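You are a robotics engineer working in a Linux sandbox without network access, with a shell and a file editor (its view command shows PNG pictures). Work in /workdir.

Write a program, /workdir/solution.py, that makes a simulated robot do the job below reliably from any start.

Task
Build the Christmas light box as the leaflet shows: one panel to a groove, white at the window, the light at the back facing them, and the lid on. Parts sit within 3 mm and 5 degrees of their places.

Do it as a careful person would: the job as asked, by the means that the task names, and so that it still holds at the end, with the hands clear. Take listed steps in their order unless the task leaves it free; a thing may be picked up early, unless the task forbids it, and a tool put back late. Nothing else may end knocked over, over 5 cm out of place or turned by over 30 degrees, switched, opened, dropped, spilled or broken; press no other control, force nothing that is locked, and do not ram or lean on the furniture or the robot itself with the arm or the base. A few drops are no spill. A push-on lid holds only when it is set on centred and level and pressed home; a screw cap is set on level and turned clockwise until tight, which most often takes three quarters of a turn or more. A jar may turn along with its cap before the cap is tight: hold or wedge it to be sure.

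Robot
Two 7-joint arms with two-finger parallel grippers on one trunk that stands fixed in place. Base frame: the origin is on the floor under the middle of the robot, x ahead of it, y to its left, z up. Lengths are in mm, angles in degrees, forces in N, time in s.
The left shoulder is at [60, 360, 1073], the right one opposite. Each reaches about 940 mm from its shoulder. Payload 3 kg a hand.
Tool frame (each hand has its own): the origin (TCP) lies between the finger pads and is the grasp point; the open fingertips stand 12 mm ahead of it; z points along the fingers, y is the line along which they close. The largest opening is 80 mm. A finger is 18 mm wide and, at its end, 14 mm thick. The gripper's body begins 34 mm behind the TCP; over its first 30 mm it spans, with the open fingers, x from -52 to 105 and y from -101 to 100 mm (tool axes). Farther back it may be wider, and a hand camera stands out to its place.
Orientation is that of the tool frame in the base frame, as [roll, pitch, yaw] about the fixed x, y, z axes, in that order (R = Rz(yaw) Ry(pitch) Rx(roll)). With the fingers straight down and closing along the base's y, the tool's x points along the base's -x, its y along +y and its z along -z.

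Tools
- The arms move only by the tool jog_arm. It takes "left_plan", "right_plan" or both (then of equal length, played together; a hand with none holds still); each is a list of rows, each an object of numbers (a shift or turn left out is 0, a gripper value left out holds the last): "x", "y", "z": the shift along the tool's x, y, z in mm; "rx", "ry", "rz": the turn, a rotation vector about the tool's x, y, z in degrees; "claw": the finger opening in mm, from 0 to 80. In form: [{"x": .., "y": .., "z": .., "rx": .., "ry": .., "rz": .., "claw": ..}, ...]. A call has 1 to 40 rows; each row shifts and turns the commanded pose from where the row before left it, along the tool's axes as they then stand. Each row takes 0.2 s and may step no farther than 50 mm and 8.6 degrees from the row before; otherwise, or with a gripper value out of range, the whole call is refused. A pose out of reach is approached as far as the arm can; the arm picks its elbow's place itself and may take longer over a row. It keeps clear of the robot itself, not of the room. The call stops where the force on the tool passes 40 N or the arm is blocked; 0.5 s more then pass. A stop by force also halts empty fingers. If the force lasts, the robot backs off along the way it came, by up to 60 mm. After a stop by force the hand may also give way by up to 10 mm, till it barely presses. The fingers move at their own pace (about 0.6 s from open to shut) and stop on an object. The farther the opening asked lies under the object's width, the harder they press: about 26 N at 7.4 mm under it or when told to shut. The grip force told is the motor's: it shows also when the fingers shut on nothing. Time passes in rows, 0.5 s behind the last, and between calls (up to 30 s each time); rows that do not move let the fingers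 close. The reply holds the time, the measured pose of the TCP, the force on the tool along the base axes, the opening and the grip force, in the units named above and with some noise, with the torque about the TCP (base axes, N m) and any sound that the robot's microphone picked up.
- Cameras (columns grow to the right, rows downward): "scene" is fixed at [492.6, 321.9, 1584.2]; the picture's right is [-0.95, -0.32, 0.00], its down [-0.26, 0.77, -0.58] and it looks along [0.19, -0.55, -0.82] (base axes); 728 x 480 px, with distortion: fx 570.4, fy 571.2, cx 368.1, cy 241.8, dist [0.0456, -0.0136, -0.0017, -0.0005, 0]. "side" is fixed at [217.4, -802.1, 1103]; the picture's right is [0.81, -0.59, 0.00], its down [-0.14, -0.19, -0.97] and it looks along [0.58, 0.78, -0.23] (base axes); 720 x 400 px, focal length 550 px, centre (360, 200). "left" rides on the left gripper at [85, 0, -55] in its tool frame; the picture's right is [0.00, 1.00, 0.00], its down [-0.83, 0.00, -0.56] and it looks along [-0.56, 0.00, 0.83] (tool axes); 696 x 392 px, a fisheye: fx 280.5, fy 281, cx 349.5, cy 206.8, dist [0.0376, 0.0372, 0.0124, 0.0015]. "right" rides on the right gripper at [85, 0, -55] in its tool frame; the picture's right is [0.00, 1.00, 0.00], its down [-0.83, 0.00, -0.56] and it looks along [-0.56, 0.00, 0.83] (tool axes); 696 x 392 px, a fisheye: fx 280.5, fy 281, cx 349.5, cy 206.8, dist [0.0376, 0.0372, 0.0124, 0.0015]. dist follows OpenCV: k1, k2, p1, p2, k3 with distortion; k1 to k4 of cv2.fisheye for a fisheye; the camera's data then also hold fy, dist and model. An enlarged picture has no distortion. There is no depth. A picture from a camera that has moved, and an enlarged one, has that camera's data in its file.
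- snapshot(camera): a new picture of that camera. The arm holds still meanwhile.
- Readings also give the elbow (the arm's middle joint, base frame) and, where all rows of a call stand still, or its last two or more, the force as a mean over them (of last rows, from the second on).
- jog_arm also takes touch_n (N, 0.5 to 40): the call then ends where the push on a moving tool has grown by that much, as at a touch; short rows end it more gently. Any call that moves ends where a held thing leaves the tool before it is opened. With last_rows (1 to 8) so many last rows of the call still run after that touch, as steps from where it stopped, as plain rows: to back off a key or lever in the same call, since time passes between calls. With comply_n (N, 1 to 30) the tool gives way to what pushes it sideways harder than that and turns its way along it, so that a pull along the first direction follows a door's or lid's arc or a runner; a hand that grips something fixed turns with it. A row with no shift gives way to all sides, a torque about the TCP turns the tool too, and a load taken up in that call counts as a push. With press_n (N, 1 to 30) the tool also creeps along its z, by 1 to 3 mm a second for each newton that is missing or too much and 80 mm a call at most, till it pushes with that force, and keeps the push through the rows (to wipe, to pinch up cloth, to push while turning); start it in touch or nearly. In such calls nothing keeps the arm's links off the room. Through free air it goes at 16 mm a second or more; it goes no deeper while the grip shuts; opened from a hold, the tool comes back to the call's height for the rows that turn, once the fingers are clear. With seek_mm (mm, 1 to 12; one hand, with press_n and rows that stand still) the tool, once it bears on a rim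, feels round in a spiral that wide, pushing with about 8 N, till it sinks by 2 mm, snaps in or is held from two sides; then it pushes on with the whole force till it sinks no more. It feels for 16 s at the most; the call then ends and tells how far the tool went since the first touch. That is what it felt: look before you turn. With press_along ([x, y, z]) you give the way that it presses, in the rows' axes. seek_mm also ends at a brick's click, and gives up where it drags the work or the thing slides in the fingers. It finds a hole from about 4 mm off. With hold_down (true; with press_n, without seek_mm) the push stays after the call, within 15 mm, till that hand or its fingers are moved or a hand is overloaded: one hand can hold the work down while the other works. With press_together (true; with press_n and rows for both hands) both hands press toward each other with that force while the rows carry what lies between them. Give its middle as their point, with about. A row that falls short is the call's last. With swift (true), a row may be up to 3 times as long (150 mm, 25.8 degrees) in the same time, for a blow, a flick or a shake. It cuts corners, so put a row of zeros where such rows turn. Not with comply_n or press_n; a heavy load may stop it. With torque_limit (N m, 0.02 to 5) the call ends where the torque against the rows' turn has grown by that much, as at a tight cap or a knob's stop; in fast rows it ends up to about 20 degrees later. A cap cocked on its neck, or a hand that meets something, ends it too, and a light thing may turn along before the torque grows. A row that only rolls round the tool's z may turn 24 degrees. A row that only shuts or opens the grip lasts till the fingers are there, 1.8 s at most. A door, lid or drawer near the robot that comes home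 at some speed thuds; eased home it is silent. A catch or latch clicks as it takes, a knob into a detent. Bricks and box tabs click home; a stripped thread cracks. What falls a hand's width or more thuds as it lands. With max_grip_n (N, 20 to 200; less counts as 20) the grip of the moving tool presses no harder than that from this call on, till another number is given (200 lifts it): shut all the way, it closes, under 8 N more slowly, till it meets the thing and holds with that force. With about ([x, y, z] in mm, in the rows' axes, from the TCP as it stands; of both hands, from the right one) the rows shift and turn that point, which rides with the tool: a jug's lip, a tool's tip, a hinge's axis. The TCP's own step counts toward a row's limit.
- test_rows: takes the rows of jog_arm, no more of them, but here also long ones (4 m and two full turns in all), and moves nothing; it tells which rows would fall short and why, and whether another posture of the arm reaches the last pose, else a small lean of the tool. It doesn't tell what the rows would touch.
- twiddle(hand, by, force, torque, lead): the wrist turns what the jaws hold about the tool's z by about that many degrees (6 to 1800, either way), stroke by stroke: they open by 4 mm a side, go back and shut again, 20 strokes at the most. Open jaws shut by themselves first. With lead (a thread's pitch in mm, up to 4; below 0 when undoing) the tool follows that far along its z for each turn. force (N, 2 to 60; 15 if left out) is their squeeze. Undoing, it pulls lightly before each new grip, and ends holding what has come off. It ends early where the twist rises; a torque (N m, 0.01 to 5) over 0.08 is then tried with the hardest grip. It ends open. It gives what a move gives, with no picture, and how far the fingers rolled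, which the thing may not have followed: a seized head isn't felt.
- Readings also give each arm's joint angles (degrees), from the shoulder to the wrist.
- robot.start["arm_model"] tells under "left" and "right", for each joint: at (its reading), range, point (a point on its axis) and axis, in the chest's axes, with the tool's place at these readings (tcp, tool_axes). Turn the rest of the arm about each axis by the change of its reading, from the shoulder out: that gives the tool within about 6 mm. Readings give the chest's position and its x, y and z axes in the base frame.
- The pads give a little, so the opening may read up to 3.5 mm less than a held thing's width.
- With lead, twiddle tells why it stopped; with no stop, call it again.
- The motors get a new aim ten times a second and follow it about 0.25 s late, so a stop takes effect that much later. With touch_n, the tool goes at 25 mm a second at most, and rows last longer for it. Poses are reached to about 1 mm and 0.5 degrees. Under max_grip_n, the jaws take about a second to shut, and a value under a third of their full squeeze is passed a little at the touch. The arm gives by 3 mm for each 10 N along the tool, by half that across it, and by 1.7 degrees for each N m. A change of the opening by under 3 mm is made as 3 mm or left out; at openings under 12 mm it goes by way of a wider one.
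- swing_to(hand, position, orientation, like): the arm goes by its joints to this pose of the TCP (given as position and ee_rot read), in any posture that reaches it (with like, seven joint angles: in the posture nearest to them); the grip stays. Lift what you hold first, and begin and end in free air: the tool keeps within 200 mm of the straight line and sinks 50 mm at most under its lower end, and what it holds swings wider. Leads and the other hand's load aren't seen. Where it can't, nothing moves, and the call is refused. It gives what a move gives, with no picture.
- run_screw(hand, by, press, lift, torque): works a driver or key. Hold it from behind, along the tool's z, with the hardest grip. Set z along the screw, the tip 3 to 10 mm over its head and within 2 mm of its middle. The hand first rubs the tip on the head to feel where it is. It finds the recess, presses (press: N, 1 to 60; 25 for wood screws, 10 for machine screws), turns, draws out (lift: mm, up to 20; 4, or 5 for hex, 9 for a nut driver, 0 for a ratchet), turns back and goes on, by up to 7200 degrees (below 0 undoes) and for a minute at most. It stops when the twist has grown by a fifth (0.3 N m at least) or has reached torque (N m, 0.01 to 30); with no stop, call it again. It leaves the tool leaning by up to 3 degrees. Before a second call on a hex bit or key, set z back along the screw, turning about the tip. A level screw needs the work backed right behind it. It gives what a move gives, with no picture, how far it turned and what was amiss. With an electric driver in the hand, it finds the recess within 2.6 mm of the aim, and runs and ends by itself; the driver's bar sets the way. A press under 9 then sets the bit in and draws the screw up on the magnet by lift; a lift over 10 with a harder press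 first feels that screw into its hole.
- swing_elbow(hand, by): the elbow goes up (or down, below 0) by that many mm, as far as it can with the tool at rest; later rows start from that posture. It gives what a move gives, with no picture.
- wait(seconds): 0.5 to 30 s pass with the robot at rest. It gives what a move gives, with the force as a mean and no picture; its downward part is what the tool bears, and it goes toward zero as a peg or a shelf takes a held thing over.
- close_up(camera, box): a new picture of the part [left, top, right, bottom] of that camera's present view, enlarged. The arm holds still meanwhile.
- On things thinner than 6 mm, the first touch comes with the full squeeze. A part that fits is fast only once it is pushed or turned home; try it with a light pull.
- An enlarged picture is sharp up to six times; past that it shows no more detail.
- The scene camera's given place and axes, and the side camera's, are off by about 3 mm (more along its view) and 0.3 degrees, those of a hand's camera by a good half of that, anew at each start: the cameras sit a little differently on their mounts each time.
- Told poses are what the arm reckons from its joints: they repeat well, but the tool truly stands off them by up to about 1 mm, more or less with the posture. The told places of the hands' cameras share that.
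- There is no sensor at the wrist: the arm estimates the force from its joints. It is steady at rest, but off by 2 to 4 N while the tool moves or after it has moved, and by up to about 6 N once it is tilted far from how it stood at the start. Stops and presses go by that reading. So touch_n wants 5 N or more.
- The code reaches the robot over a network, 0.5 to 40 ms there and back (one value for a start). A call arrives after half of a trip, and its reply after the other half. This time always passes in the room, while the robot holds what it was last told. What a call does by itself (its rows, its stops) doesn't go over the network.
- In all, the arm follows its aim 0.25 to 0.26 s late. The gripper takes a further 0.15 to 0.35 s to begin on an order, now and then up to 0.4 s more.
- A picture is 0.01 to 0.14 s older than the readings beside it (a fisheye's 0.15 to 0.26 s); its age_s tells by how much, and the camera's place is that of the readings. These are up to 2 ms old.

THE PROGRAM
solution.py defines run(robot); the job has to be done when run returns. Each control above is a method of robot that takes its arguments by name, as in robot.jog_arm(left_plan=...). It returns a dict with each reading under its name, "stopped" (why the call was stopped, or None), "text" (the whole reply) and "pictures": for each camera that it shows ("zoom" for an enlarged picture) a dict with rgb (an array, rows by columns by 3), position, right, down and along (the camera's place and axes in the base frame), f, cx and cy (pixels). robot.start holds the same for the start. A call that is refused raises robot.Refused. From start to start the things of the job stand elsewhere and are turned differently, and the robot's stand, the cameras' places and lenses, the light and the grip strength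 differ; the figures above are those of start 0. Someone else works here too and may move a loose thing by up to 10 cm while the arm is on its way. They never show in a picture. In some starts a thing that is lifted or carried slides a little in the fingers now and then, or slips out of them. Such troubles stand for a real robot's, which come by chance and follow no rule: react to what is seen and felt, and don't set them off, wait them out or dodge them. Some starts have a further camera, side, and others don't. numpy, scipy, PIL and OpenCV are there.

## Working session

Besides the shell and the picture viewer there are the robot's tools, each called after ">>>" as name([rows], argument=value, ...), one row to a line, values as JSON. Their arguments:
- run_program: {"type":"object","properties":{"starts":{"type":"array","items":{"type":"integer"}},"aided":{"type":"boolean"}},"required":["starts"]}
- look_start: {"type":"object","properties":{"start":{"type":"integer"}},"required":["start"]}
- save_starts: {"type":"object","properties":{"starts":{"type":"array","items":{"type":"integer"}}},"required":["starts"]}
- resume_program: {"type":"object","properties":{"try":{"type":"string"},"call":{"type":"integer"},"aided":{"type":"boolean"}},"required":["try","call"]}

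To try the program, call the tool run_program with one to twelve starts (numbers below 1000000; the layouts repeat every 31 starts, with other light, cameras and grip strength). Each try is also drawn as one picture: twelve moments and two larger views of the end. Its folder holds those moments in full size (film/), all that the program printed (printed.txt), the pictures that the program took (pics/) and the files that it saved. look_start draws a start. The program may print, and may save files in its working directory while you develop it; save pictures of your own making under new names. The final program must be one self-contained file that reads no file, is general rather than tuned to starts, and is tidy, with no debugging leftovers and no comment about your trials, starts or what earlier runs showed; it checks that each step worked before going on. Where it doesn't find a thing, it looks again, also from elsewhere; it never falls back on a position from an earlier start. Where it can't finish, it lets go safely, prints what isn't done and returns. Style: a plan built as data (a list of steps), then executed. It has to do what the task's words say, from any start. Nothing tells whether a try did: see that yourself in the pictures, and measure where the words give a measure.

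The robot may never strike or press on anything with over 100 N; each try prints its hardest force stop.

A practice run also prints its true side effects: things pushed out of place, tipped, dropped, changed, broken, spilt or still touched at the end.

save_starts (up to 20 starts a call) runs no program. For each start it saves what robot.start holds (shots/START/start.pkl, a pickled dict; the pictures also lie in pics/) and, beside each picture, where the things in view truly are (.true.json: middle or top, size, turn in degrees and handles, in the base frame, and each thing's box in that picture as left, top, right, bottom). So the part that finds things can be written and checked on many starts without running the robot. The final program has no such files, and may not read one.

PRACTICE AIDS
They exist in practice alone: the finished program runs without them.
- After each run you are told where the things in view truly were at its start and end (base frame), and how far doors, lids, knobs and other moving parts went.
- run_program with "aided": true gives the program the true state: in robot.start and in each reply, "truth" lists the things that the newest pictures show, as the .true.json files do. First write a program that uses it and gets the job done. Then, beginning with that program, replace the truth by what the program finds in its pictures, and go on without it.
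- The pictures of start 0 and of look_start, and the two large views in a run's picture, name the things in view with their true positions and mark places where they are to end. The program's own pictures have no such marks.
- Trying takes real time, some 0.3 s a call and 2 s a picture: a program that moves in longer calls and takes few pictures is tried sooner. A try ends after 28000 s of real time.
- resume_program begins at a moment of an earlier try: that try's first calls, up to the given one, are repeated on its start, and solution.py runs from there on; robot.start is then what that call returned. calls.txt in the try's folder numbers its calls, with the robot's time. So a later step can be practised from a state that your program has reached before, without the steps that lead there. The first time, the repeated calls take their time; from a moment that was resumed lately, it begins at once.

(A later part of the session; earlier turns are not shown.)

```bash
cd /workdir; wc -l dev/*.py; cat dev/s1.py
```

```text
    31 dev/base.py
    28 dev/d2.py
    13 dev/data.py
    43 dev/drop.py
    18 dev/e1.py
    38 dev/e2.py
    33 dev/e3.py
   141 dev/e4.py
   101 dev/e5.py
    67 dev/e6_body.py
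  1103 dev/full.py
    64 dev/head.py
    16 dev/kin.py
     7 dev/l1.py
    14 dev/lay.py
    20 dev/loc.py
    11 dev/mont.py
     9 dev/ov.py
   519 dev/s1.py
   197 dev/s2.py
   387 dev/s3.py
  1094 dev/sol_backup.py
    20 dev/t1.py
    19 dev/t10.py
    21 dev/t11.py
    13 dev/t12.py
     9 dev/t13.py
    14 dev/t14.py
    34 dev/t15.py
     8 dev/t16.py
    16 dev/t17.py
    12 dev/t18.py
    23 dev/t19.py
    13 dev/t2.py
    24 dev/t20.py
    17 dev/t21.py
    20 dev/t3.py
     9 dev/t4.py
    20 dev/t5.py
    15 dev/t6.py
    23 dev/t7.py
     8 dev/t8.py
    17 dev/t9.py
    29 dev/vis.py
    69 dev/wrap.py
  4407 total
"""Builds the Christmas light box: eight panels into their grooves, then the lid.

Lengths are in mm, angles in degrees. A flat pose is (x, y, yaw) on the table. In a thing's
own frame x runs along its width and y towards its back.
"""
from collections import namedtuple
from copy import copy
from itertools import product

import cv2
import numpy as np
from scipy.ndimage import gaussian_filter
from scipy.optimize import linear_sum_assignment
from scipy.spatial.transform import Rotation

# ---------------------------------------------------------------------------- the kit

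TABLE_Z = 740.0
RIM_Z = 838.0
HALF_INSIDE = 62.5
PANEL_WIDTH, PANEL_HEIGHT = 124.0, 92.0
PANEL_TOP = 839.0                       # of a panel in its stand
LID_ON_Z = 841.0                        # the lid's top when it sits on the case
SLOTS = (-99.0, -33.0, 33.0, 99.0)      # along a stand
WORK_AREA = (730, -170), (240, 390)     # middle and half size of the table's part that is searched
FARTHEST_X = 880.0                      # the leaflet stands behind this

# A colour is (ln R/G, ln B/G), less that of the table.
WOOD, RED, PALE = (0.41, -0.15), (1.45, 0.28), (0.23, 0.11)

Panel = namedtuple("Panel", "name colour groove solid thickness chamfer", defaults=[False, 2.0, 4.0])
PANELS = [                              # the leaflet's order, from the window to the back
    Panel("white snowman", PALE, -45.2),
    Panel("green fir", (-0.55, -0.33), -33.2),
    Panel("red cottage", (1.35, 0.20), -21.2),
    Panel("gold deer", (0.51, -0.95), -9.2),
    Panel("teal forest", (-0.70, 0.09), 2.8),
    Panel("purple mountain", (0.35, 0.48), 14.8),
    Panel("blue sky", (-0.20, 0.65), 26.8, True),
    Panel("light", PALE, 43.4, True, 10.0, 1.0),
]


def rectangle(width, depth):
    """The four sides of a rectangle about the origin."""
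    corners = np.array([(1, 1), (-1, 1), (-1, -1), (1, -1)]) * (width / 2, depth / 2)
    return np.stack([corners, np.roll(corners, -1, 0)], 1)


def rib_lines():
    """The edges of the ribs' tops, which tell the case's front from its back."""
    lines = []
    for side in (-1, 1):
        root, tip = side * HALF_INSIDE, side * (HALF_INSIDE - 6)
        for panel in PANELS[:7]:
            near, far = panel.groove + 3.85, panel.groove + 8.15
            lines += [[(root, near), (tip, near)], [(tip, near), (tip, far)], [(tip, far), (root, far)]]
    return np.array(lines)


Shape = namedtuple("Shape", "size top lines colour skirt", defaults=[0])
RIM = Shape((133, 112), RIM_Z, np.vstack([rectangle(133, 112), rectangle(125, 104)]), WOOD)
CASE = RIM._replace(lines=np.vstack([RIM.lines, rib_lines()]))
STAND = Shape((142, 240), 760.0, rectangle(142, 240), WOOD)
LID = Shape((141, 120), 754.0, rectangle(141, 120), RED, 14)

# ---------------------------------------------------------------------------- geometry


def turn(vector):
    return Rotation.from_rotvec(np.asarray(vector, float), degrees=True).as_matrix()


def turn_between(first, second):
    """The rotation vector, in the first frame's axes, that leads to the second."""
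    return Rotation.from_matrix(first.T @ second).as_rotvec(degrees=True)


def down(yaw, tilt=0.0):
    """Axes with z downward and x towards yaw; tilt lowers the +x side."""
    return turn([0, 0, yaw]) @ np.diag([1.0, -1.0, -1.0]) @ turn([0, -tilt, 0])


def yaw_of(axes):
    return np.degrees(np.arctan2(axes[1, 0], axes[0, 0]))


def wrap(angle, period=360.0):
    return (angle + period / 2) % period - period / 2


def on(pose, x, y, z):
    """Points of a thing's own frame in the base frame; everything broadcasts."""
    c, s = np.cos(np.radians(pose[2])), np.sin(np.radians(pose[2]))
    return np.stack(np.broadcast_arrays(pose[0] + c * x - s * y, pose[1] + s * x + c * y, z), -1)


def along_lines(lines, spacing):
    """Evenly spread points on these lines, each with its line's direction."""
    points, directions = [], []
    for start, end in lines:
        length = np.linalg.norm(end - start)
        count = max(1, round(length / spacing))
        points.append(start + np.outer((np.arange(count) + 0.5) / count, end - start))
        directions.append(np.tile((end - start) / length, (count, 1)))
    return np.vstack(points), np.vstack(directions)


# ---------------------------------------------------------------------------- seeing


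class View:
    """A picture from the hand's camera, with the hand as it stood."""

    def __init__(self, picture, position, axes, opening):
        self.image = cv2.GaussianBlur(np.asarray(picture["rgb"], np.float32), (0, 0), 0.7)
        self.origin = np.array(picture["position"], float)
        self.frame = np.array([picture[k] for k in ("right", "down", "along")], float)
        self.focal = np.array([picture["f"], picture.get("fy", picture["f"])])
        self.centre = np.array([picture["cx"], picture["cy"]])
        self.fisheye = picture["dist"] if picture.get("model") == "fisheye" else None
        self.position, self.axes, self.opening = position, axes, opening
        self.clear = np.zeros(self.image.shape[:2], np.uint8)
        self.clear[4:-4, 4:-4] = 1
        if self.fisheye is not None:
            self.clear &= cv2.circle(np.zeros_like(self.clear), self.centre.astype(int), 335, 1, -1)

    def cover(self, outline):
        """Marks the part of the picture that a held thing hides."""
        polygon = [self.project(outline).round().astype(np.int32)]
        cv2.fillPoly(self.clear, polygon, 0)
        cv2.polylines(self.clear, polygon, True, 0, 9)

    def project(self, points):
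        ray = (points - self.origin) @ self.frame.T
        if self.fisheye is None:
            scale = 1 / np.maximum(ray[..., 2], 1e-3)
        else:
            radius = np.hypot(ray[..., 0], ray[..., 1]) + 1e-9
            angle = np.arctan2(radius, ray[..., 2])
            scale = angle * np.polyval([*self.fisheye[::-1], 1], angle ** 2) / radius
        return ray[..., :2] * scale[..., None] * self.focal + self.centre

    def shows(self, points):
        """Whether the points lie in the picture and are not behind the gripper."""
        pixels = np.clip(self.project(points), 0, np.array(self.clear.shape[::-1]) - 1).astype(int)
        inside = self.clear[pixels[..., 1], pixels[..., 0]] > 0
        eye = (self.origin - self.position) @ self.axes
        ray = (points - self.origin) @ self.axes
        hit = eye + ray * ((10 - eye[0]) / np.minimum(ray[..., :1], -1e-6))    # on the fingers' flank
        finger = (hit[..., 2] < 16) & (np.abs(hit[..., 1]) < self.opening / 2 + 20 + np.maximum(0, -hit[..., 2]))
        return inside & ~finger & (hit[..., 2] > -26)

    def read(self, pixels):
        flat = pixels.reshape(-1, pixels.shape[-2], 2).astype(np.float32)
        colours = cv2.remap(self.image, flat, None, cv2.INTER_LINEAR, borderMode=cv2.BORDER_REPLICATE)
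        return colours.reshape(*pixels.shape[:-1], 3)

    def colours(self, points):
        return self.read(self.project(points))


def chroma(colours):
    logs = np.log(colours + 2)
    return logs[..., ::2] - logs[..., 1:2]


def likeness(colours, table, colour, spread=0.12):
    """From 0 to 1: how well these pixels match one of the kit's colours."""
    miss = np.linalg.norm(chroma(colours) - table - colour, axis=-1)
    return np.exp(-0.5 * (miss / (spread + 0.15 * np.linalg.norm(colour))) ** 2)


def kinds(colours, table):
    """How far each pixel belongs to each of the panels rather than to wood, table or the others."""
    known = np.array([panel.colour for panel in PANELS[:7]] + [WOOD, (0, 0)])
    miss = np.linalg.norm((chroma(colours) - table)[..., None, :] - known, axis=-1)
    weights = 1 / ((miss / (0.5 + np.linalg.norm(known, axis=1))) ** 4 + 1e-3)
    return (weights / weights.sum(-1, keepdims=True))[..., [0, 1, 2, 3, 4, 5, 6, 0]]


def level_grid(centre, half, step, z):
    xs, ys = (centre[i] + step * np.arange(-round(half[i] / step), round(half[i] / step) + 1) for i in (0, 1))
    return np.stack(np.broadcast_arrays(xs[:, None], ys, z), -1)


def table_colour(views, centre, half):
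    """The chroma of the green table top in this light."""
    grid = level_grid(centre, half, 5, TABLE_Z)
    seen = np.vstack([chroma(view.colours(grid))[view.shows(grid)] for view in views])
    return np.median(seen[(seen[:, 0] < -0.08) & (seen[:, 0] > -0.45) & (seen[:, 1] < 0.05)], 0)


def table_front(views, table):
    """The x of the table's front edge."""
    grid = level_grid((600, WORK_AREA[0][1]), (150, 300), 3, TABLE_Z)
    green = np.max([likeness(view.colours(grid), table, (0, 0), 0.08) * view.shows(grid) for view in views], 0)
    return grid[np.argmax(green.mean(1) > 0.3), 0, 0]


def search(views, shape, centre, half, yaws, step, table=None):
    """Scores every place within half of centre by how well the shape's top edges fit the views.

    With the table's colour given, the shape's own colour counts as well. Returns the
    best flat pose at each place, and its score.
    """
    reach = round((np.hypot(*shape.size) / 2 + 14) / step)
    grid = level_grid(centre, np.array(half) + reach * step, step, shape.top)
    field, count = np.zeros((*grid.shape[:2], 3), np.float32), np.zeros(grid.shape[:2], np.float32)
    for view in views:
        colours, shown = view.colours(grid), view.shows(grid)
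        dx, dy = np.gradient(np.sqrt(colours), axis=(0, 1))
        doubled = np.stack([(dx * dx - dy * dy).sum(-1), 2 * (dx * dy).sum(-1)], -1)   # twice the edge's angle
        strength = np.linalg.norm(doubled, axis=-1, keepdims=True) + 1e-9
        field[..., :2] += doubled / (strength + 0.3 * np.sqrt(strength * step)) * shown[..., None]
        if table is not None:
            field[..., 2] += likeness(colours, table, shape.colour) * shown
        count += shown
    field /= np.maximum(count, (len(views) + 1) / 2)[..., None]

    points, directions = along_lines(shape.lines, step / 2)
    within, beyond = (along_lines(rectangle(*np.add(shape.size, more)), step / 2)[0] for more in (-6, 16))
    scores = []
    for yaw in yaws:
        kernel = np.zeros((2 * reach + 1, 2 * reach + 1, 3), np.float32)
        normal = 2 * (np.arctan2(directions[:, 1], directions[:, 0]) + np.radians(yaw + 90))
        for channel, spots, weight in ((0, points, np.cos(normal)), (1, points, np.sin(normal)),
                                       (2, within, 0.7), (2, beyond, -0.7)):
            cells = np.round(on((0, 0, yaw), *spots.T, 0) / step).astype(int) + reach
            np.add.at(kernel, (cells[:, 0], cells[:, 1], channel), weight / len(spots))
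        scores.append(cv2.matchTemplate(field, kernel, cv2.TM_CCORR))
    poses = grid[reach:-reach, reach:-reach].copy()
    poses[..., 2] = np.asarray(yaws)[np.argmax(scores, 0)]
    return poses.reshape(-1, 3), np.max(scores, 0).ravel()


def nearest_edges(view, points, directions, reach):
    """For each point of an outline, the picture's strongest edge across it within reach pixels.

    Returns the pixels found, the outline's normals there and a weight from 0 to 1.
    """
    pixels = view.project(points)
    tangents = view.project(points + 0.1 * directions) - pixels
    tangents /= np.linalg.norm(tangents, axis=-1, keepdims=True) + 1e-12
    normals = tangents[:, ::-1] * (1, -1)
    offsets = np.arange(-reach - 1, reach + 1.1, 0.5)
    across = pixels[:, None] + offsets[:, None] * normals[:, None]
    profile = sum(view.read(across + shift * tangents[:, None]) for shift in (-1, 0, 1)) / 3
    slope = np.linalg.norm(profile[:, 2:] - profile[:, :-2], axis=-1)
    before, peak, after = slope[:, :-2], slope[:, 1:-1], slope[:, 2:]
    merit = peak * (peak >= before) * (peak >= after) * np.exp(-(offsets[2:-2] / reach) ** 2)
    best = (np.arange(len(points)), merit.argmax(1))
    bend = np.maximum(2 * peak - before - after, 1e-6)[best]
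    offset = offsets[2:-2][best[1]] + 0.25 * np.clip((after - before)[best] / bend, -1, 1)
    weight = np.clip((peak[best] - 2) / 4, 0, 1) * (merit[best] > 0)
    return pixels + offset[:, None] * normals, normals, weight


def adjust(misses, weight, values, guess, doubt):
    """Robust least squares: brings misses(values), in pixels, to zero near the guess."""
    for scale in (2.0, 1.0, 0.6, 0.6):
        miss = misses(values)
        slopes = np.stack([(misses(values + 1e-3 * unit) - miss) / 1e-3 for unit in np.diag(doubt)], 1)
        weighted = slopes.T * weight / (1 + (miss / scale) ** 2)
        values = values - doubt * np.linalg.solve(weighted @ slopes + np.eye(len(values)),
                                                  weighted @ miss + (values - guess) / doubt)
    return values


# A flat pose, the top's height, its rise in degrees along x and y, and the share of the edges that fit.
Sighting = namedtuple("Sighting", "pose z slant share")


def fit_top(views, shape, pose, z, play=0.3, reaches=(4, 3, 2, 2), slant=(0, 0)):
    """Fits the shape's top edges to the views; the top may be off level by about play degrees.

    Where a view looks at a skirt from outside, the skirt's lower edge stands in for the upper.
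    """
    spots, directions = along_lines(shape.lines, 2.0)
    outward = on((0, 0, pose[2] - 90), *directions.T, 0)
    drops = [shape.skirt * (((view.origin - on(pose, *spots.T, z)) * outward).sum(1) > 0) for view in views]
    guess, values = np.array([*pose, z, 0, 0], float), np.array([*pose, z, *slant], float)
    doubt = np.array([5, 5, 3, 4, play, play])

    def place(v):
        rise = np.radians(v[4:])
        return [on(v, *(spots + drop[:, None] * rise).T, v[3] + spots @ rise - drop) for drop in drops]

    for reach in reaches:
        lines = on((0, 0, values[2]), *directions.T, 0)
        found = [nearest_edges(view, points, lines, reach) for view, points in zip(views, place(values))]
        shown = np.concatenate([view.shows(points) for view, points in zip(views, place(values))])
        weight = np.concatenate([edges[2] for edges in found]) * shown

        def misses(v):
            return np.concatenate([((view.project(points) - pixels) * normals).sum(1)
                                   for view, points, (pixels, normals, _) in zip(views, place(v), found)])

        values = adjust(misses, weight, values, guess, doubt)
    share = (weight * (np.abs(misses(values)) < 0.8)).sum() / max(shown.sum(), 0.3 * len(shown))
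    return Sighting(values[:3], values[3], values[4:], share)


def track(view, shape, pose, table, half=10, swing=4):
    """Finds the shape near where it was last seen. The camera's mount is not exact, so three heights are tried."""
    sightings = []
    for z in shape.top + np.array([-3, 0, 3]):
        poses, scores = search([view], shape._replace(top=z), pose, (half, half),
                               pose[2] + np.arange(-swing, swing + 0.1), 0.7, table)
        sightings.append(fit_top([view], shape, poses[scores.argmax()], z))
    return max(sightings, key=lambda sighting: sighting.share)


def find(views, shape, table, count=1):
    """Up to count things of this shape anywhere in the work area, as flat poses."""
    poses, scores = search(views, shape, *WORK_AREA, np.arange(-180, 0, 2), 2, table)
    found = []
    while len(found) < count and scores.max() > 0.55:
        pose = poses[scores.argmax()]
        found.append(fit_top(views, shape, pose, shape.top).pose)
        scores[np.linalg.norm(poses[:, :2] - pose[:2], axis=1) < min(shape.size)] = 0
    return found


def face_front(view, rim):
    """Turns a sighting of the rim so that its front is the window's side, as the ribs show; or None."""
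    ribs = RIM._replace(top=rim.z, lines=rib_lines())
    poses = [rim.pose, rim.pose + (0, 0, 180)]
    scores = [search([view], ribs, pose, (0.5, 0.5), [pose[2]], 0.5)[1].max() for pose in poses]
    return rim._replace(pose=poses[np.argmax(scores)]) if np.ptp(scores) > 0.2 else None


def slot_contents(views, stand, slot, table):
    """For each panel, how much of its colour stands in this slot."""
    face = on(stand, np.arange(-60, 61, 3)[:, None], slot, np.arange(764, PANEL_TOP, 3)).reshape(-1, 3)
    normal = on((0, 0, stand[2]), 0, 1, 0)
    frontal = [view.shows(face) * ((face - view.origin) @ normal / ((face - view.origin) ** 2).sum(1)) ** 2
               for view in views]
    colours = np.vstack([view.colours(face) for view in views])
    return np.average(kinds(colours, table), 0, np.concatenate(frontal) + 1e-15)


def edge_brightness(views, stand, slot):
    """The brightness of the darkest line along the top of what stands in this slot."""
    tops = on(stand, np.arange(-55, 56, 3), slot + np.arange(-6, 7)[:, None], PANEL_TOP)
    return min(np.median(np.concatenate([view.colours(top)[view.shows(top)] for view in views])) for top in tops)


def groove_filling(view, case, panel, table):
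    """How much of the groove's length shows the panel's top edge, level with the rim."""
    strips = on(case.pose, np.arange(-54, 55, 2), panel.groove + np.arange(-3, 3.1, 0.5)[:, None], case.z - 1)
    return kinds(view.colours(strips), table)[..., PANELS.index(panel)].mean(1).max()


def box_outline(view, centre, axes, size):
    """The edges that bound a box in this view, as lines in the box's own frame."""
    corners = np.array([(x, y, z) for x in (-.5, .5) for y in (-.5, .5) for z in (-.5, .5)]) * size
    pixels = view.project(centre + corners @ axes.T).astype(np.float32)
    hull = corners[cv2.convexHull(pixels, returnPoints=False).ravel()]
    return np.stack([hull, np.roll(hull, -1, 0)], 1)


def strip_end(view, end, inner, across):
    """The first sharp change of colour on the way out from inner past the strip's end.

    Where the strip only gets brighter and goes on, a shadow ends, not the strip.
    Returns the pixel, the way's direction and whether there is such a change.
    """
    tip, root, left, right = view.project(np.array([end, inner, end - across / 2, end + across / 2]))
    way = (tip - root) / np.linalg.norm(tip - root)
    offsets = np.arange(-150, 110, 0.7)
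    path = tip + offsets[:, None] * way
    half = np.linalg.norm(right - left) / 2
    lanes = np.array([-half - 5, *np.linspace(-0.5, 0.5, 5) * half, half + 5])
    colours = view.read(path + lanes[:, None, None] * way[::-1] * (1, -1)) + 6
    middle = colours[1:-1].mean(0)
    brightness = np.linalg.norm(middle, axis=1)
    hue, shade = middle / brightness[:, None], np.log(brightness)
    ridge = np.linalg.norm(middle - colours[::6], axis=-1).min(0) / brightness
    at = np.arange(15, len(path) - 15)
    rise = shade[at + 3] - shade[at - 3]
    shadow = (rise > 0) * np.clip((ridge[at + 7] + ridge[at + 11] + ridge[at + 15]) / 0.3, 0, 1)
    sharp = np.clip(np.sign(rise) * (1.5 * rise - (shade[at + 9] - shade[at - 9]) / 2), 0, np.abs(rise))
    tint = np.maximum(np.linalg.norm(hue[at + 3] - hue[at - 3], axis=1) - 0.15 * rise * shadow, 0)
    change = np.hypot(tint, 0.5 * sharp * (1 - shadow))
    change /= max(0.05, 4 * np.median(change[:100])) * (1 + (offsets[at] / 60) ** 2)
    change *= np.minimum(ridge[at - 7], ridge[at - 15]) > 0.04      # only a strip that is seen can end
    first = np.argmax(change > 1)
    peak = first + change[first:first + 7].argmax()
    return path[at[peak]], way, change[peak] > 1


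# The middle of a held thing's top, and its axes, in the hand's frame.
Hold = namedtuple("Hold", "top axes")


def fit_held_panel(view, end_views, panel, gripped, last):
    """Fits the outline of the held panel, which the hand's camera sees edge-on as a strip.

    gripped is the hold that the hand took, last the one that was last seen. The strip's sides
    give the panel's place across; its ends, the far top corner and the near foot, tell how the
    panel lies between the pads. Returns the hold now, and the share of the sides that fits.
    """
    top, axes = view.position + view.axes @ gripped.top, view.axes @ gripped.axes
    slid, turned_by = (last.top - gripped.top) @ gripped.axes, turn_between(gripped.axes, last.axes)
    size = np.array([PANEL_WIDTH, panel.thickness, PANEL_HEIGHT])
    doubt = np.array([1.5, 2, 4, 1, 2, 1, 0.03, 0.3])      # shift, turn, thickness (share), blur (pixels)
    ends = np.array([(-0.5, 0, -0.5), (0.5, 0, 0.5 - panel.chamfer / PANEL_HEIGHT)]) * size
    corner = np.array([0.5, 0, -0.5]) * size

    def pose(v):
        turned = axes @ turn(v[3:6])
        return top + axes @ v[:3] + turned[:, 2] * size[2] / 2, turned

    def place(v, spots):
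        middle, turned = pose(v)
        return middle + spots * (1, 1 + v[6], 1) @ turned.T

    def sides(v):
        lines = box_outline(view, *pose(v), size)
        spots, directions = along_lines(lines[lines[:, 0, 1] == lines[:, 1, 1]], 0.25)
        rows = view.project(place(v, spots))[:, 1] // 2
        keep = (np.diff(rows, prepend=0) != 0) & (np.linalg.norm(spots[:, None] - ends, axis=2).min(1) > 12)
        return spots[keep], directions[keep]

    def contrast(v):
        pixels = view.project(place(v, sides(v)[0]))
        return np.minimum(np.linalg.norm(view.read(pixels + (1, 0)) - view.read(pixels - (1, 0)), axis=1), 25).mean()

    values = max((np.array([slid[0], y, slid[2] + z, lean, turned_by[1], 0, 0, 0]) for y in np.arange(-3.6, 3.7, 0.2)
                  for z in (-3, 0, 3, 7) for lean in (-0.5, 0, 0.5)), key=contrast)
    values[2] = slid[2]
    for reach in (5, 4, 3, 2, 2):
        spots, directions = sides(values)
        pixels, normals, weight = nearest_edges(view, place(values, spots), directions @ pose(values)[1].T, reach)
        tips = [strip_end(close, *place(values, np.array([end, corner])), axes[:, 1] * panel.thickness)
                for close, end in zip(end_views, ends)]

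        def misses(v):
            beside = ((view.project(place(v, spots)) - pixels) * normals).sum(1)
            beyond = [(close.project(end) - tip[0]) @ tip[1] for close, end, tip in zip(end_views, place(v, ends), tips)]
            return np.append(beside + v[7] * np.sign(normals[:, 0] * spots[:, 1]), np.divide(beyond, 50))

        trust = [400 * (tip[2] and reach < 5) for tip in tips]
        values = adjust(misses, np.append(0.1 * weight, trust), values, np.zeros(8), doubt)
    view.cover(place(values, box_outline(view, *pose(values), size)[:, 0]))
    share = np.mean(weight * (np.abs(misses(values)[:len(spots)]) < 1))
    return Hold(gripped.top + gripped.axes @ values[:3], gripped.axes @ turn(values[3:6])), share


def far_end_shift(view, panel, hold):
    """By how many mm the held panel's far top corner is off the place where the hold has it."""
    top, axes = view.position + view.axes @ hold.top, view.axes @ hold.axes
    end, corner = top + np.outer((-0.5, 0.5), axes[:, 0]) * PANEL_WIDTH
    pixel, way, found = strip_end(view, end, corner, axes[:, 1] * panel.thickness)
    return found * abs((view.project(end) - pixel) @ way) * ((end - view.origin) @ view.frame[2]) / view.focal[0]


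def fit_held_lid(view, pose, z, table):
    """Fits the lid in the hand: first to the border of what is red, then to the picture's own edges."""
    red = copy(view)
    red.image = np.dstack([cv2.GaussianBlur(np.float32(100 * likeness(view.image, table, RED)), (0, 0), 1.5)] * 3)
    starts = [Sighting(pose, z, (0, 0), 0)] + [fit_top([red], LID, pose, z - sag, 2, (24, 16, 8, 4)) for sag in (0, 4, 8)]
    return max((fit_top([view], LID, start.pose, start.z, 2, (3, 2, 2), start.slant) for start in starts),
               key=lambda sighting: sighting.share)


def colour_cloud(views, panel, table, grid):
    """For each point in space, how far the views agree that it has the panel's colour."""
    total, count = np.zeros(grid.shape[:-1]), np.zeros(grid.shape[:-1])
    for view in views:
        marked, shown = copy(view), view.shows(grid)
        marked.image = np.float32(kinds(view.image, table)[..., [PANELS.index(panel)] * 3])
        total += marked.colours(grid)[..., 0] * shown
        count += shown
    return (total / np.maximum(count, len(views) / 2)) ** 2


def locate_panel(views, panel, table, near, upright):
    """Finds a loose panel in any attitude near this place; upright are its axes as last known.

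    Random poses are improved step by step until the panel's border has its colour and the
    surroundings have not. Returns the middle, the axes and the weakest contrast, from 0 to 1.
    """
    step, counts, random = 2.5, (140, 140, 84), np.random.default_rng(0)
    origin = np.append(near[:2] - step * counts[0] / 2, TABLE_Z - 10)
    grid = origin + step * np.moveaxis(np.indices(counts), 0, -1)
    cloud = colour_cloud(views, panel, table, grid)
    rings = np.array([rectangle(PANEL_WIDTH + more, PANEL_HEIGHT + more) for more in (-8, 8, -34)])
    spots = np.insert(np.linspace(rings[..., 0, :], rings[..., 1, :], 12, axis=2), 1, 0, axis=-1)

    def contrasts(field, middles, frames):
        """Across the foot, a side, the top and the other side; and across the top of the window."""
        cells = (middles[:, None] + spots.reshape(-1, 3) @ frames.transpose(0, 2, 1) - origin) / step + 0.5
        cells = np.clip(cells, 0, np.array(counts) - 1).astype(int)
        border, outside, inside = field[tuple(cells.T)].reshape(*spots.shape[:3], -1).mean(2)
        return np.vstack([border - outside, border[2] - inside[2] * (not panel.solid)])

    def merit(field, middles, frames):
        return contrasts(field, middles, frames).mean(0) * (middles[:, 0] < FARTHEST_X) * (middles[:, 2] > origin[2])

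    frames = upright @ turn(random.normal(size=(30000, 3)) * random.choice((20, 90), (30000, 1)))
    anchors = random.choice(grid.reshape(-1, 3), len(frames), p=cloud.ravel() ** 2 / (cloud ** 2).sum())
    middles = anchors - np.einsum("nij,nj->ni", frames, random.choice(spots[0].reshape(-1, 3), len(frames)))
    for blur, keep, rounds in ((1.5, 1500, 40), (1.2, 400, 60), (0.8, 60, 300), (0.6, 10, 300)):
        field = gaussian_filter(cloud, blur)
        merits = merit(field, middles, frames)
        middles, frames, merits = (values[merits.argsort()[-keep:]] for values in (middles, frames, merits))
        for _ in range(rounds):
            shifts, twists = 3 * blur * random.random((keep, 1)) * random.normal(size=(2, keep, 3))
            tried = middles + shifts, frames @ turn(twists)
            gain = merit(field, *tried) - merits
            middles[gain > 0], frames[gain > 0] = tried[0][gain > 0], tried[1][gain > 0]
            merits += np.maximum(gain, 0)
    middle = middles[merits.argmax()]
    twins = frames[merits.argmax()] * np.array([(1, 1, 1), (-1, -1, 1), (-1, 1, -1), (1, -1, -1)])[:, None]
    liking = merit(field, np.tile(middle, (4, 1)), twins) + 0.05 * (twins * upright).sum((1, 2))
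    axes = twins[liking.argmax()]
    return middle, axes, contrasts(field, middle[None], axes[None])[1:4].min()
```

```bash
cd /workdir; cat dev/s2.py
```

```text
# ---------------------------------------------------------------------------- the arms

SHOULDER = np.array([60.0, -360.0, 1073.0])     # of the right arm, which does the work
TOUCH = 8                                       # N; a push that ends a careful move


class Setback(Exception):
    """A step did not work out. It is tried again after a fresh look at the table."""


def spare_reach(position, axes):
    """How much farther the right arm could still stretch in this pose."""
    wrist = position - 207 * axes[:, 2] - SHOULDER
    ahead = wrist @ axes[:, 2]
    return 719.4 - np.hypot(np.sqrt(wrist @ wrist - ahead ** 2) - 88, ahead)


def wrist_yaw(position, axes):
    """The hand's yaw, counted on from the middle of the gap in the last joint's range; and that middle."""
    gap = np.degrees(np.arctan2(*(position - SHOULDER)[1::-1])) + 45
    return gap + (yaw_of(axes) - gap) % 360, gap


def reaches(position, axes, spare):
    yaw, gap = wrist_yaw(position, axes)
    return spare_reach(position, axes) >= spare and abs(yaw - gap - 180) <= 158 - spare / 2


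def within_reach(position, axes, spare=10):
    """The pose, drawn towards the shoulder where the arm is too short for it."""
    back = (SHOULDER - position) * (1, 1, 0)
    return position + back / np.linalg.norm(back) * max(0, spare - spare_reach(position, axes)), axes


class Arm:
    def __init__(self, robot, side):
        self.robot, self.side = robot, side
        self.read(robot.start)

    def read(self, reply):
        self.position = np.array(reply[f"{self.side}_position"], float)
        self.axes = Rotation.from_euler("xyz", reply[f"{self.side}_ee_rot"], degrees=True).as_matrix()
        self.opening = reply[f"{self.side}_width"]

    def jog(self, rows, **options):
        """Plays the rows; returns why they were stopped, or None."""
        for first in range(0, len(rows), 40):
            try:
                reply = self.robot.jog_arm(**{f"{self.side}_plan": rows[first:first + 40]}, **options)
            except self.robot.Refused as refusal:
                raise Setback(f"a move was refused ({refusal})") from refusal
            self.read(reply)
            if reply["stopped"]:
                return reply["stopped"]
        return None

    def rows(self, way, step, swing):
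        """Rows through these poses, of at most step mm and swing degrees each."""
        rows, position, axes = [], self.position, self.axes
        for goal, goal_axes in way:
            shift, twist = goal - position, turn_between(axes, goal_axes)
            count = int(max(np.linalg.norm(shift) / step, np.linalg.norm(twist) / swing)) + 1
            for done in range(count):
                row = np.append(shift @ axes @ turn(twist * done / count), twist) / count
                rows.append(dict(zip(("x", "y", "z", "rx", "ry", "rz"), row.tolist())))
            position, axes = goal, goal_axes
        return rows

    def move(self, *way, step=40, swing=8, claw=None, **options):
        rows = self.rows(way, step, swing) + [{"x": 0}]
        if claw is not None:
            rows[0]["claw"] = claw
        stop = self.jog(rows, **options)
        if stop:
            raise Setback(stop)
        if np.linalg.norm(self.position - way[-1][0]) > 6:
            raise Setback("the hand did not get to its place")

    def feel(self, *way, step=4, swing=2, force=TOUCH):
        """Moves slowly until the hand meets something; tells whether it did."""
        return bool(self.jog(self.rows(way, step, swing), touch_n=force))

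    def travel(self, position, axes, height, step=40, claw=None):
        """Rises to height, crosses over, turning the way round that the wrist allows, and comes down."""
        ends = [(self.position, self.axes), (position, axes)]
        marks = np.array([[*place[:2], max(place[2], height), wrist_yaw(place, frame)[0],
                           *turn_between(down(yaw_of(frame)), frame)] for place, frame in ends])
        change = marks[1] - marks[0]
        count = int(max(np.linalg.norm(change[:3]) / (step - 2), np.linalg.norm(change[3:]) / 7.5)) + 1
        way = [(mark[:3], down(mark[3]) @ turn(mark[4:])) for mark in np.linspace(*marks, count + 1)]
        self.move(*(within_reach(*pose, 4) for pose in way), (position, axes), step=step, claw=claw)

    def rise(self, height, **options):
        self.move(within_reach(np.append(self.position[:2], max(height, self.position[2])), self.axes, 1), **options)

    def holding(self, top, axes):
        """The hold on a thing that is now at this place, with these axes."""
        return Hold((top - self.position) @ self.axes, self.axes.T @ axes)

    def grip(self, opening):
        self.jog([{"claw": opening}])

    def look(self, box=None):
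        """A picture from the hand's camera; with a box, that part of it enlarged."""
        if box is None:
            picture = self.robot.snapshot(camera=self.side)["pictures"][self.side]
        else:
            picture = self.robot.close_up(camera=self.side, box=box)["pictures"]["zoom"]
        return View(picture, self.position, self.axes, self.opening)


# ---------------------------------------------------------------------------- poses of the hand

TILT = 10                   # of the hand on a panel: gains reach and shows the camera the panel's near edge
ROLL = 4                    # of a panel on its way in, so that one corner enters first
PANEL_GRIP_Z = 830.0
KNOB_GRIP_Z, KNOB_WIDTH = 767.0, 21.0
CLEAR_Z = 900.0             # the empty hand passes over everything at this height
CARRY_Z = 950.0             # and a held panel at this
RELEASE_Z = 854.0           # the fingertips stay just over the rim and the other panels
STRIP_BOX = [150, 0, 546, 392]      # the part of the picture with the held panel and the case
END_BOXES = [265, 330, 435, 392], [265, 0, 435, 150]        # with the panel's far top corner, and its near foot
PANEL_HOLD = Hold(turn([0, TILT, 0])[:, 2] * (PANEL_GRIP_Z - PANEL_TOP), turn([0, TILT, 0]))

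# Where the hand takes a thing: x, y, z and yaw in the thing's frame, the hand's tilt, the width between the fingers.
Grip = namedtuple("Grip", "x y z yaw tilt width")
CASE_GRIPS = [Grip(x, y, 832, yaw + flip, 0, width) for flip in (0, 180)
              for x, y, yaw, width in [(0, -54, 0, 4), (0, 54, 0, 4), (-61.5, -3, 90, 10), (61.5, -3, 90, 10)]]


def panel_grip(panel, slot):
    return Grip(0, slot, PANEL_GRIP_Z, 0, TILT, panel.thickness)


def hand_on(pose, grip, above=0):
    return on(pose, grip.x, grip.y, grip.z + above), down(pose[2] + grip.yaw, grip.tilt)


def hand_holding(hold, top, axes):
    """The hand's pose that brings the held thing's top to this place, with these axes."""
    hand = axes @ hold.axes.T
    return top - hand @ hold.top, hand


def over_groove(case, rim, groove, hold, inset, height, roll):
    """The hand's pose with the panel's near bottom corner inset from the wall and at height over the rim."""
    axes = down(case[2], roll)
    corner = on(case, HALF_INSIDE - inset, groove, rim + height)
    return hand_holding(hold, corner - axes @ (PANEL_WIDTH / 2, 0, PANEL_HEIGHT), axes)


def case_in_reach(case, panels, spare):
    """Whether these panels and the lid can be put in place with the case standing so."""
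    poses = [over_groove(case, RIM_Z, panel.groove, PANEL_HOLD, 0, height, roll)
             for panel in panels[:1] + panels[-1:] for height, roll in ((18, ROLL), (-70, 0))]
    return all(reaches(*pose, spare) for pose in poses + [(on(case, 0, 0, CLEAR_Z), down(180))])


def panels_in_reach(stand, grips, spare):
    return all(reaches(*hand_on(stand, grip, above), spare) for grip in grips for above in (0, CARRY_Z - grip.z))


def corners(pose, size):
    return on(pose, *rectangle(*size)[:, 0].T, 0)


def clearance(first, second):
    """How far apart two footprints, each a flat pose and a size, are at least."""
    gaps = []
    for (pose, size), other in ((first, second), (second, first)):
        spots = ((corners(*other) - (*pose[:2], 0)) @ down(pose[2]))[:, :2]
        gaps.append(np.maximum(spots.min(0), -spots.max(0)) - np.divide(size, 2))
    return np.max(gaps)


def plan_slide(thing, grips, others, turns, suits, front):
    """The shortest slide over the table to a pose that suits, as the poses on the way and a grip; or None.

    The thing keeps off the others, stays well behind the table's front edge and comes no
    nearer to the leaflet.
    """
    pose, size = thing.footprint
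    back = corners(pose, size)[:, 0].max() + 4
    needed = [(other.footprint, min(5, clearance(thing.footprint, other.footprint) - 1)) for other in others]
    shifts = np.array(list(product(range(-160, 1, 5), range(-70, 71, 5), turns)))
    for shift in shifts[np.linalg.norm(shifts * (1, 1.3, 1.5), axis=1).argsort()]:
        path = np.linspace(pose, pose + shift, 7)
        if path[-1, 0] < front + min(size) / 4 or not suits(path[-1]):
            continue
        if all(corners(place, size)[:, 0].max() <= back
               and all(clearance((place, size), other) >= gap for other, gap in needed) for place in path[::-1]):
            usable = [grip for grip in grips if all(reaches(*hand_on(place, grip), 8) for place in path)]
            if usable:
                return path, max(usable, key=lambda grip: spare_reach(*hand_on(pose, grip)))
    return None
```

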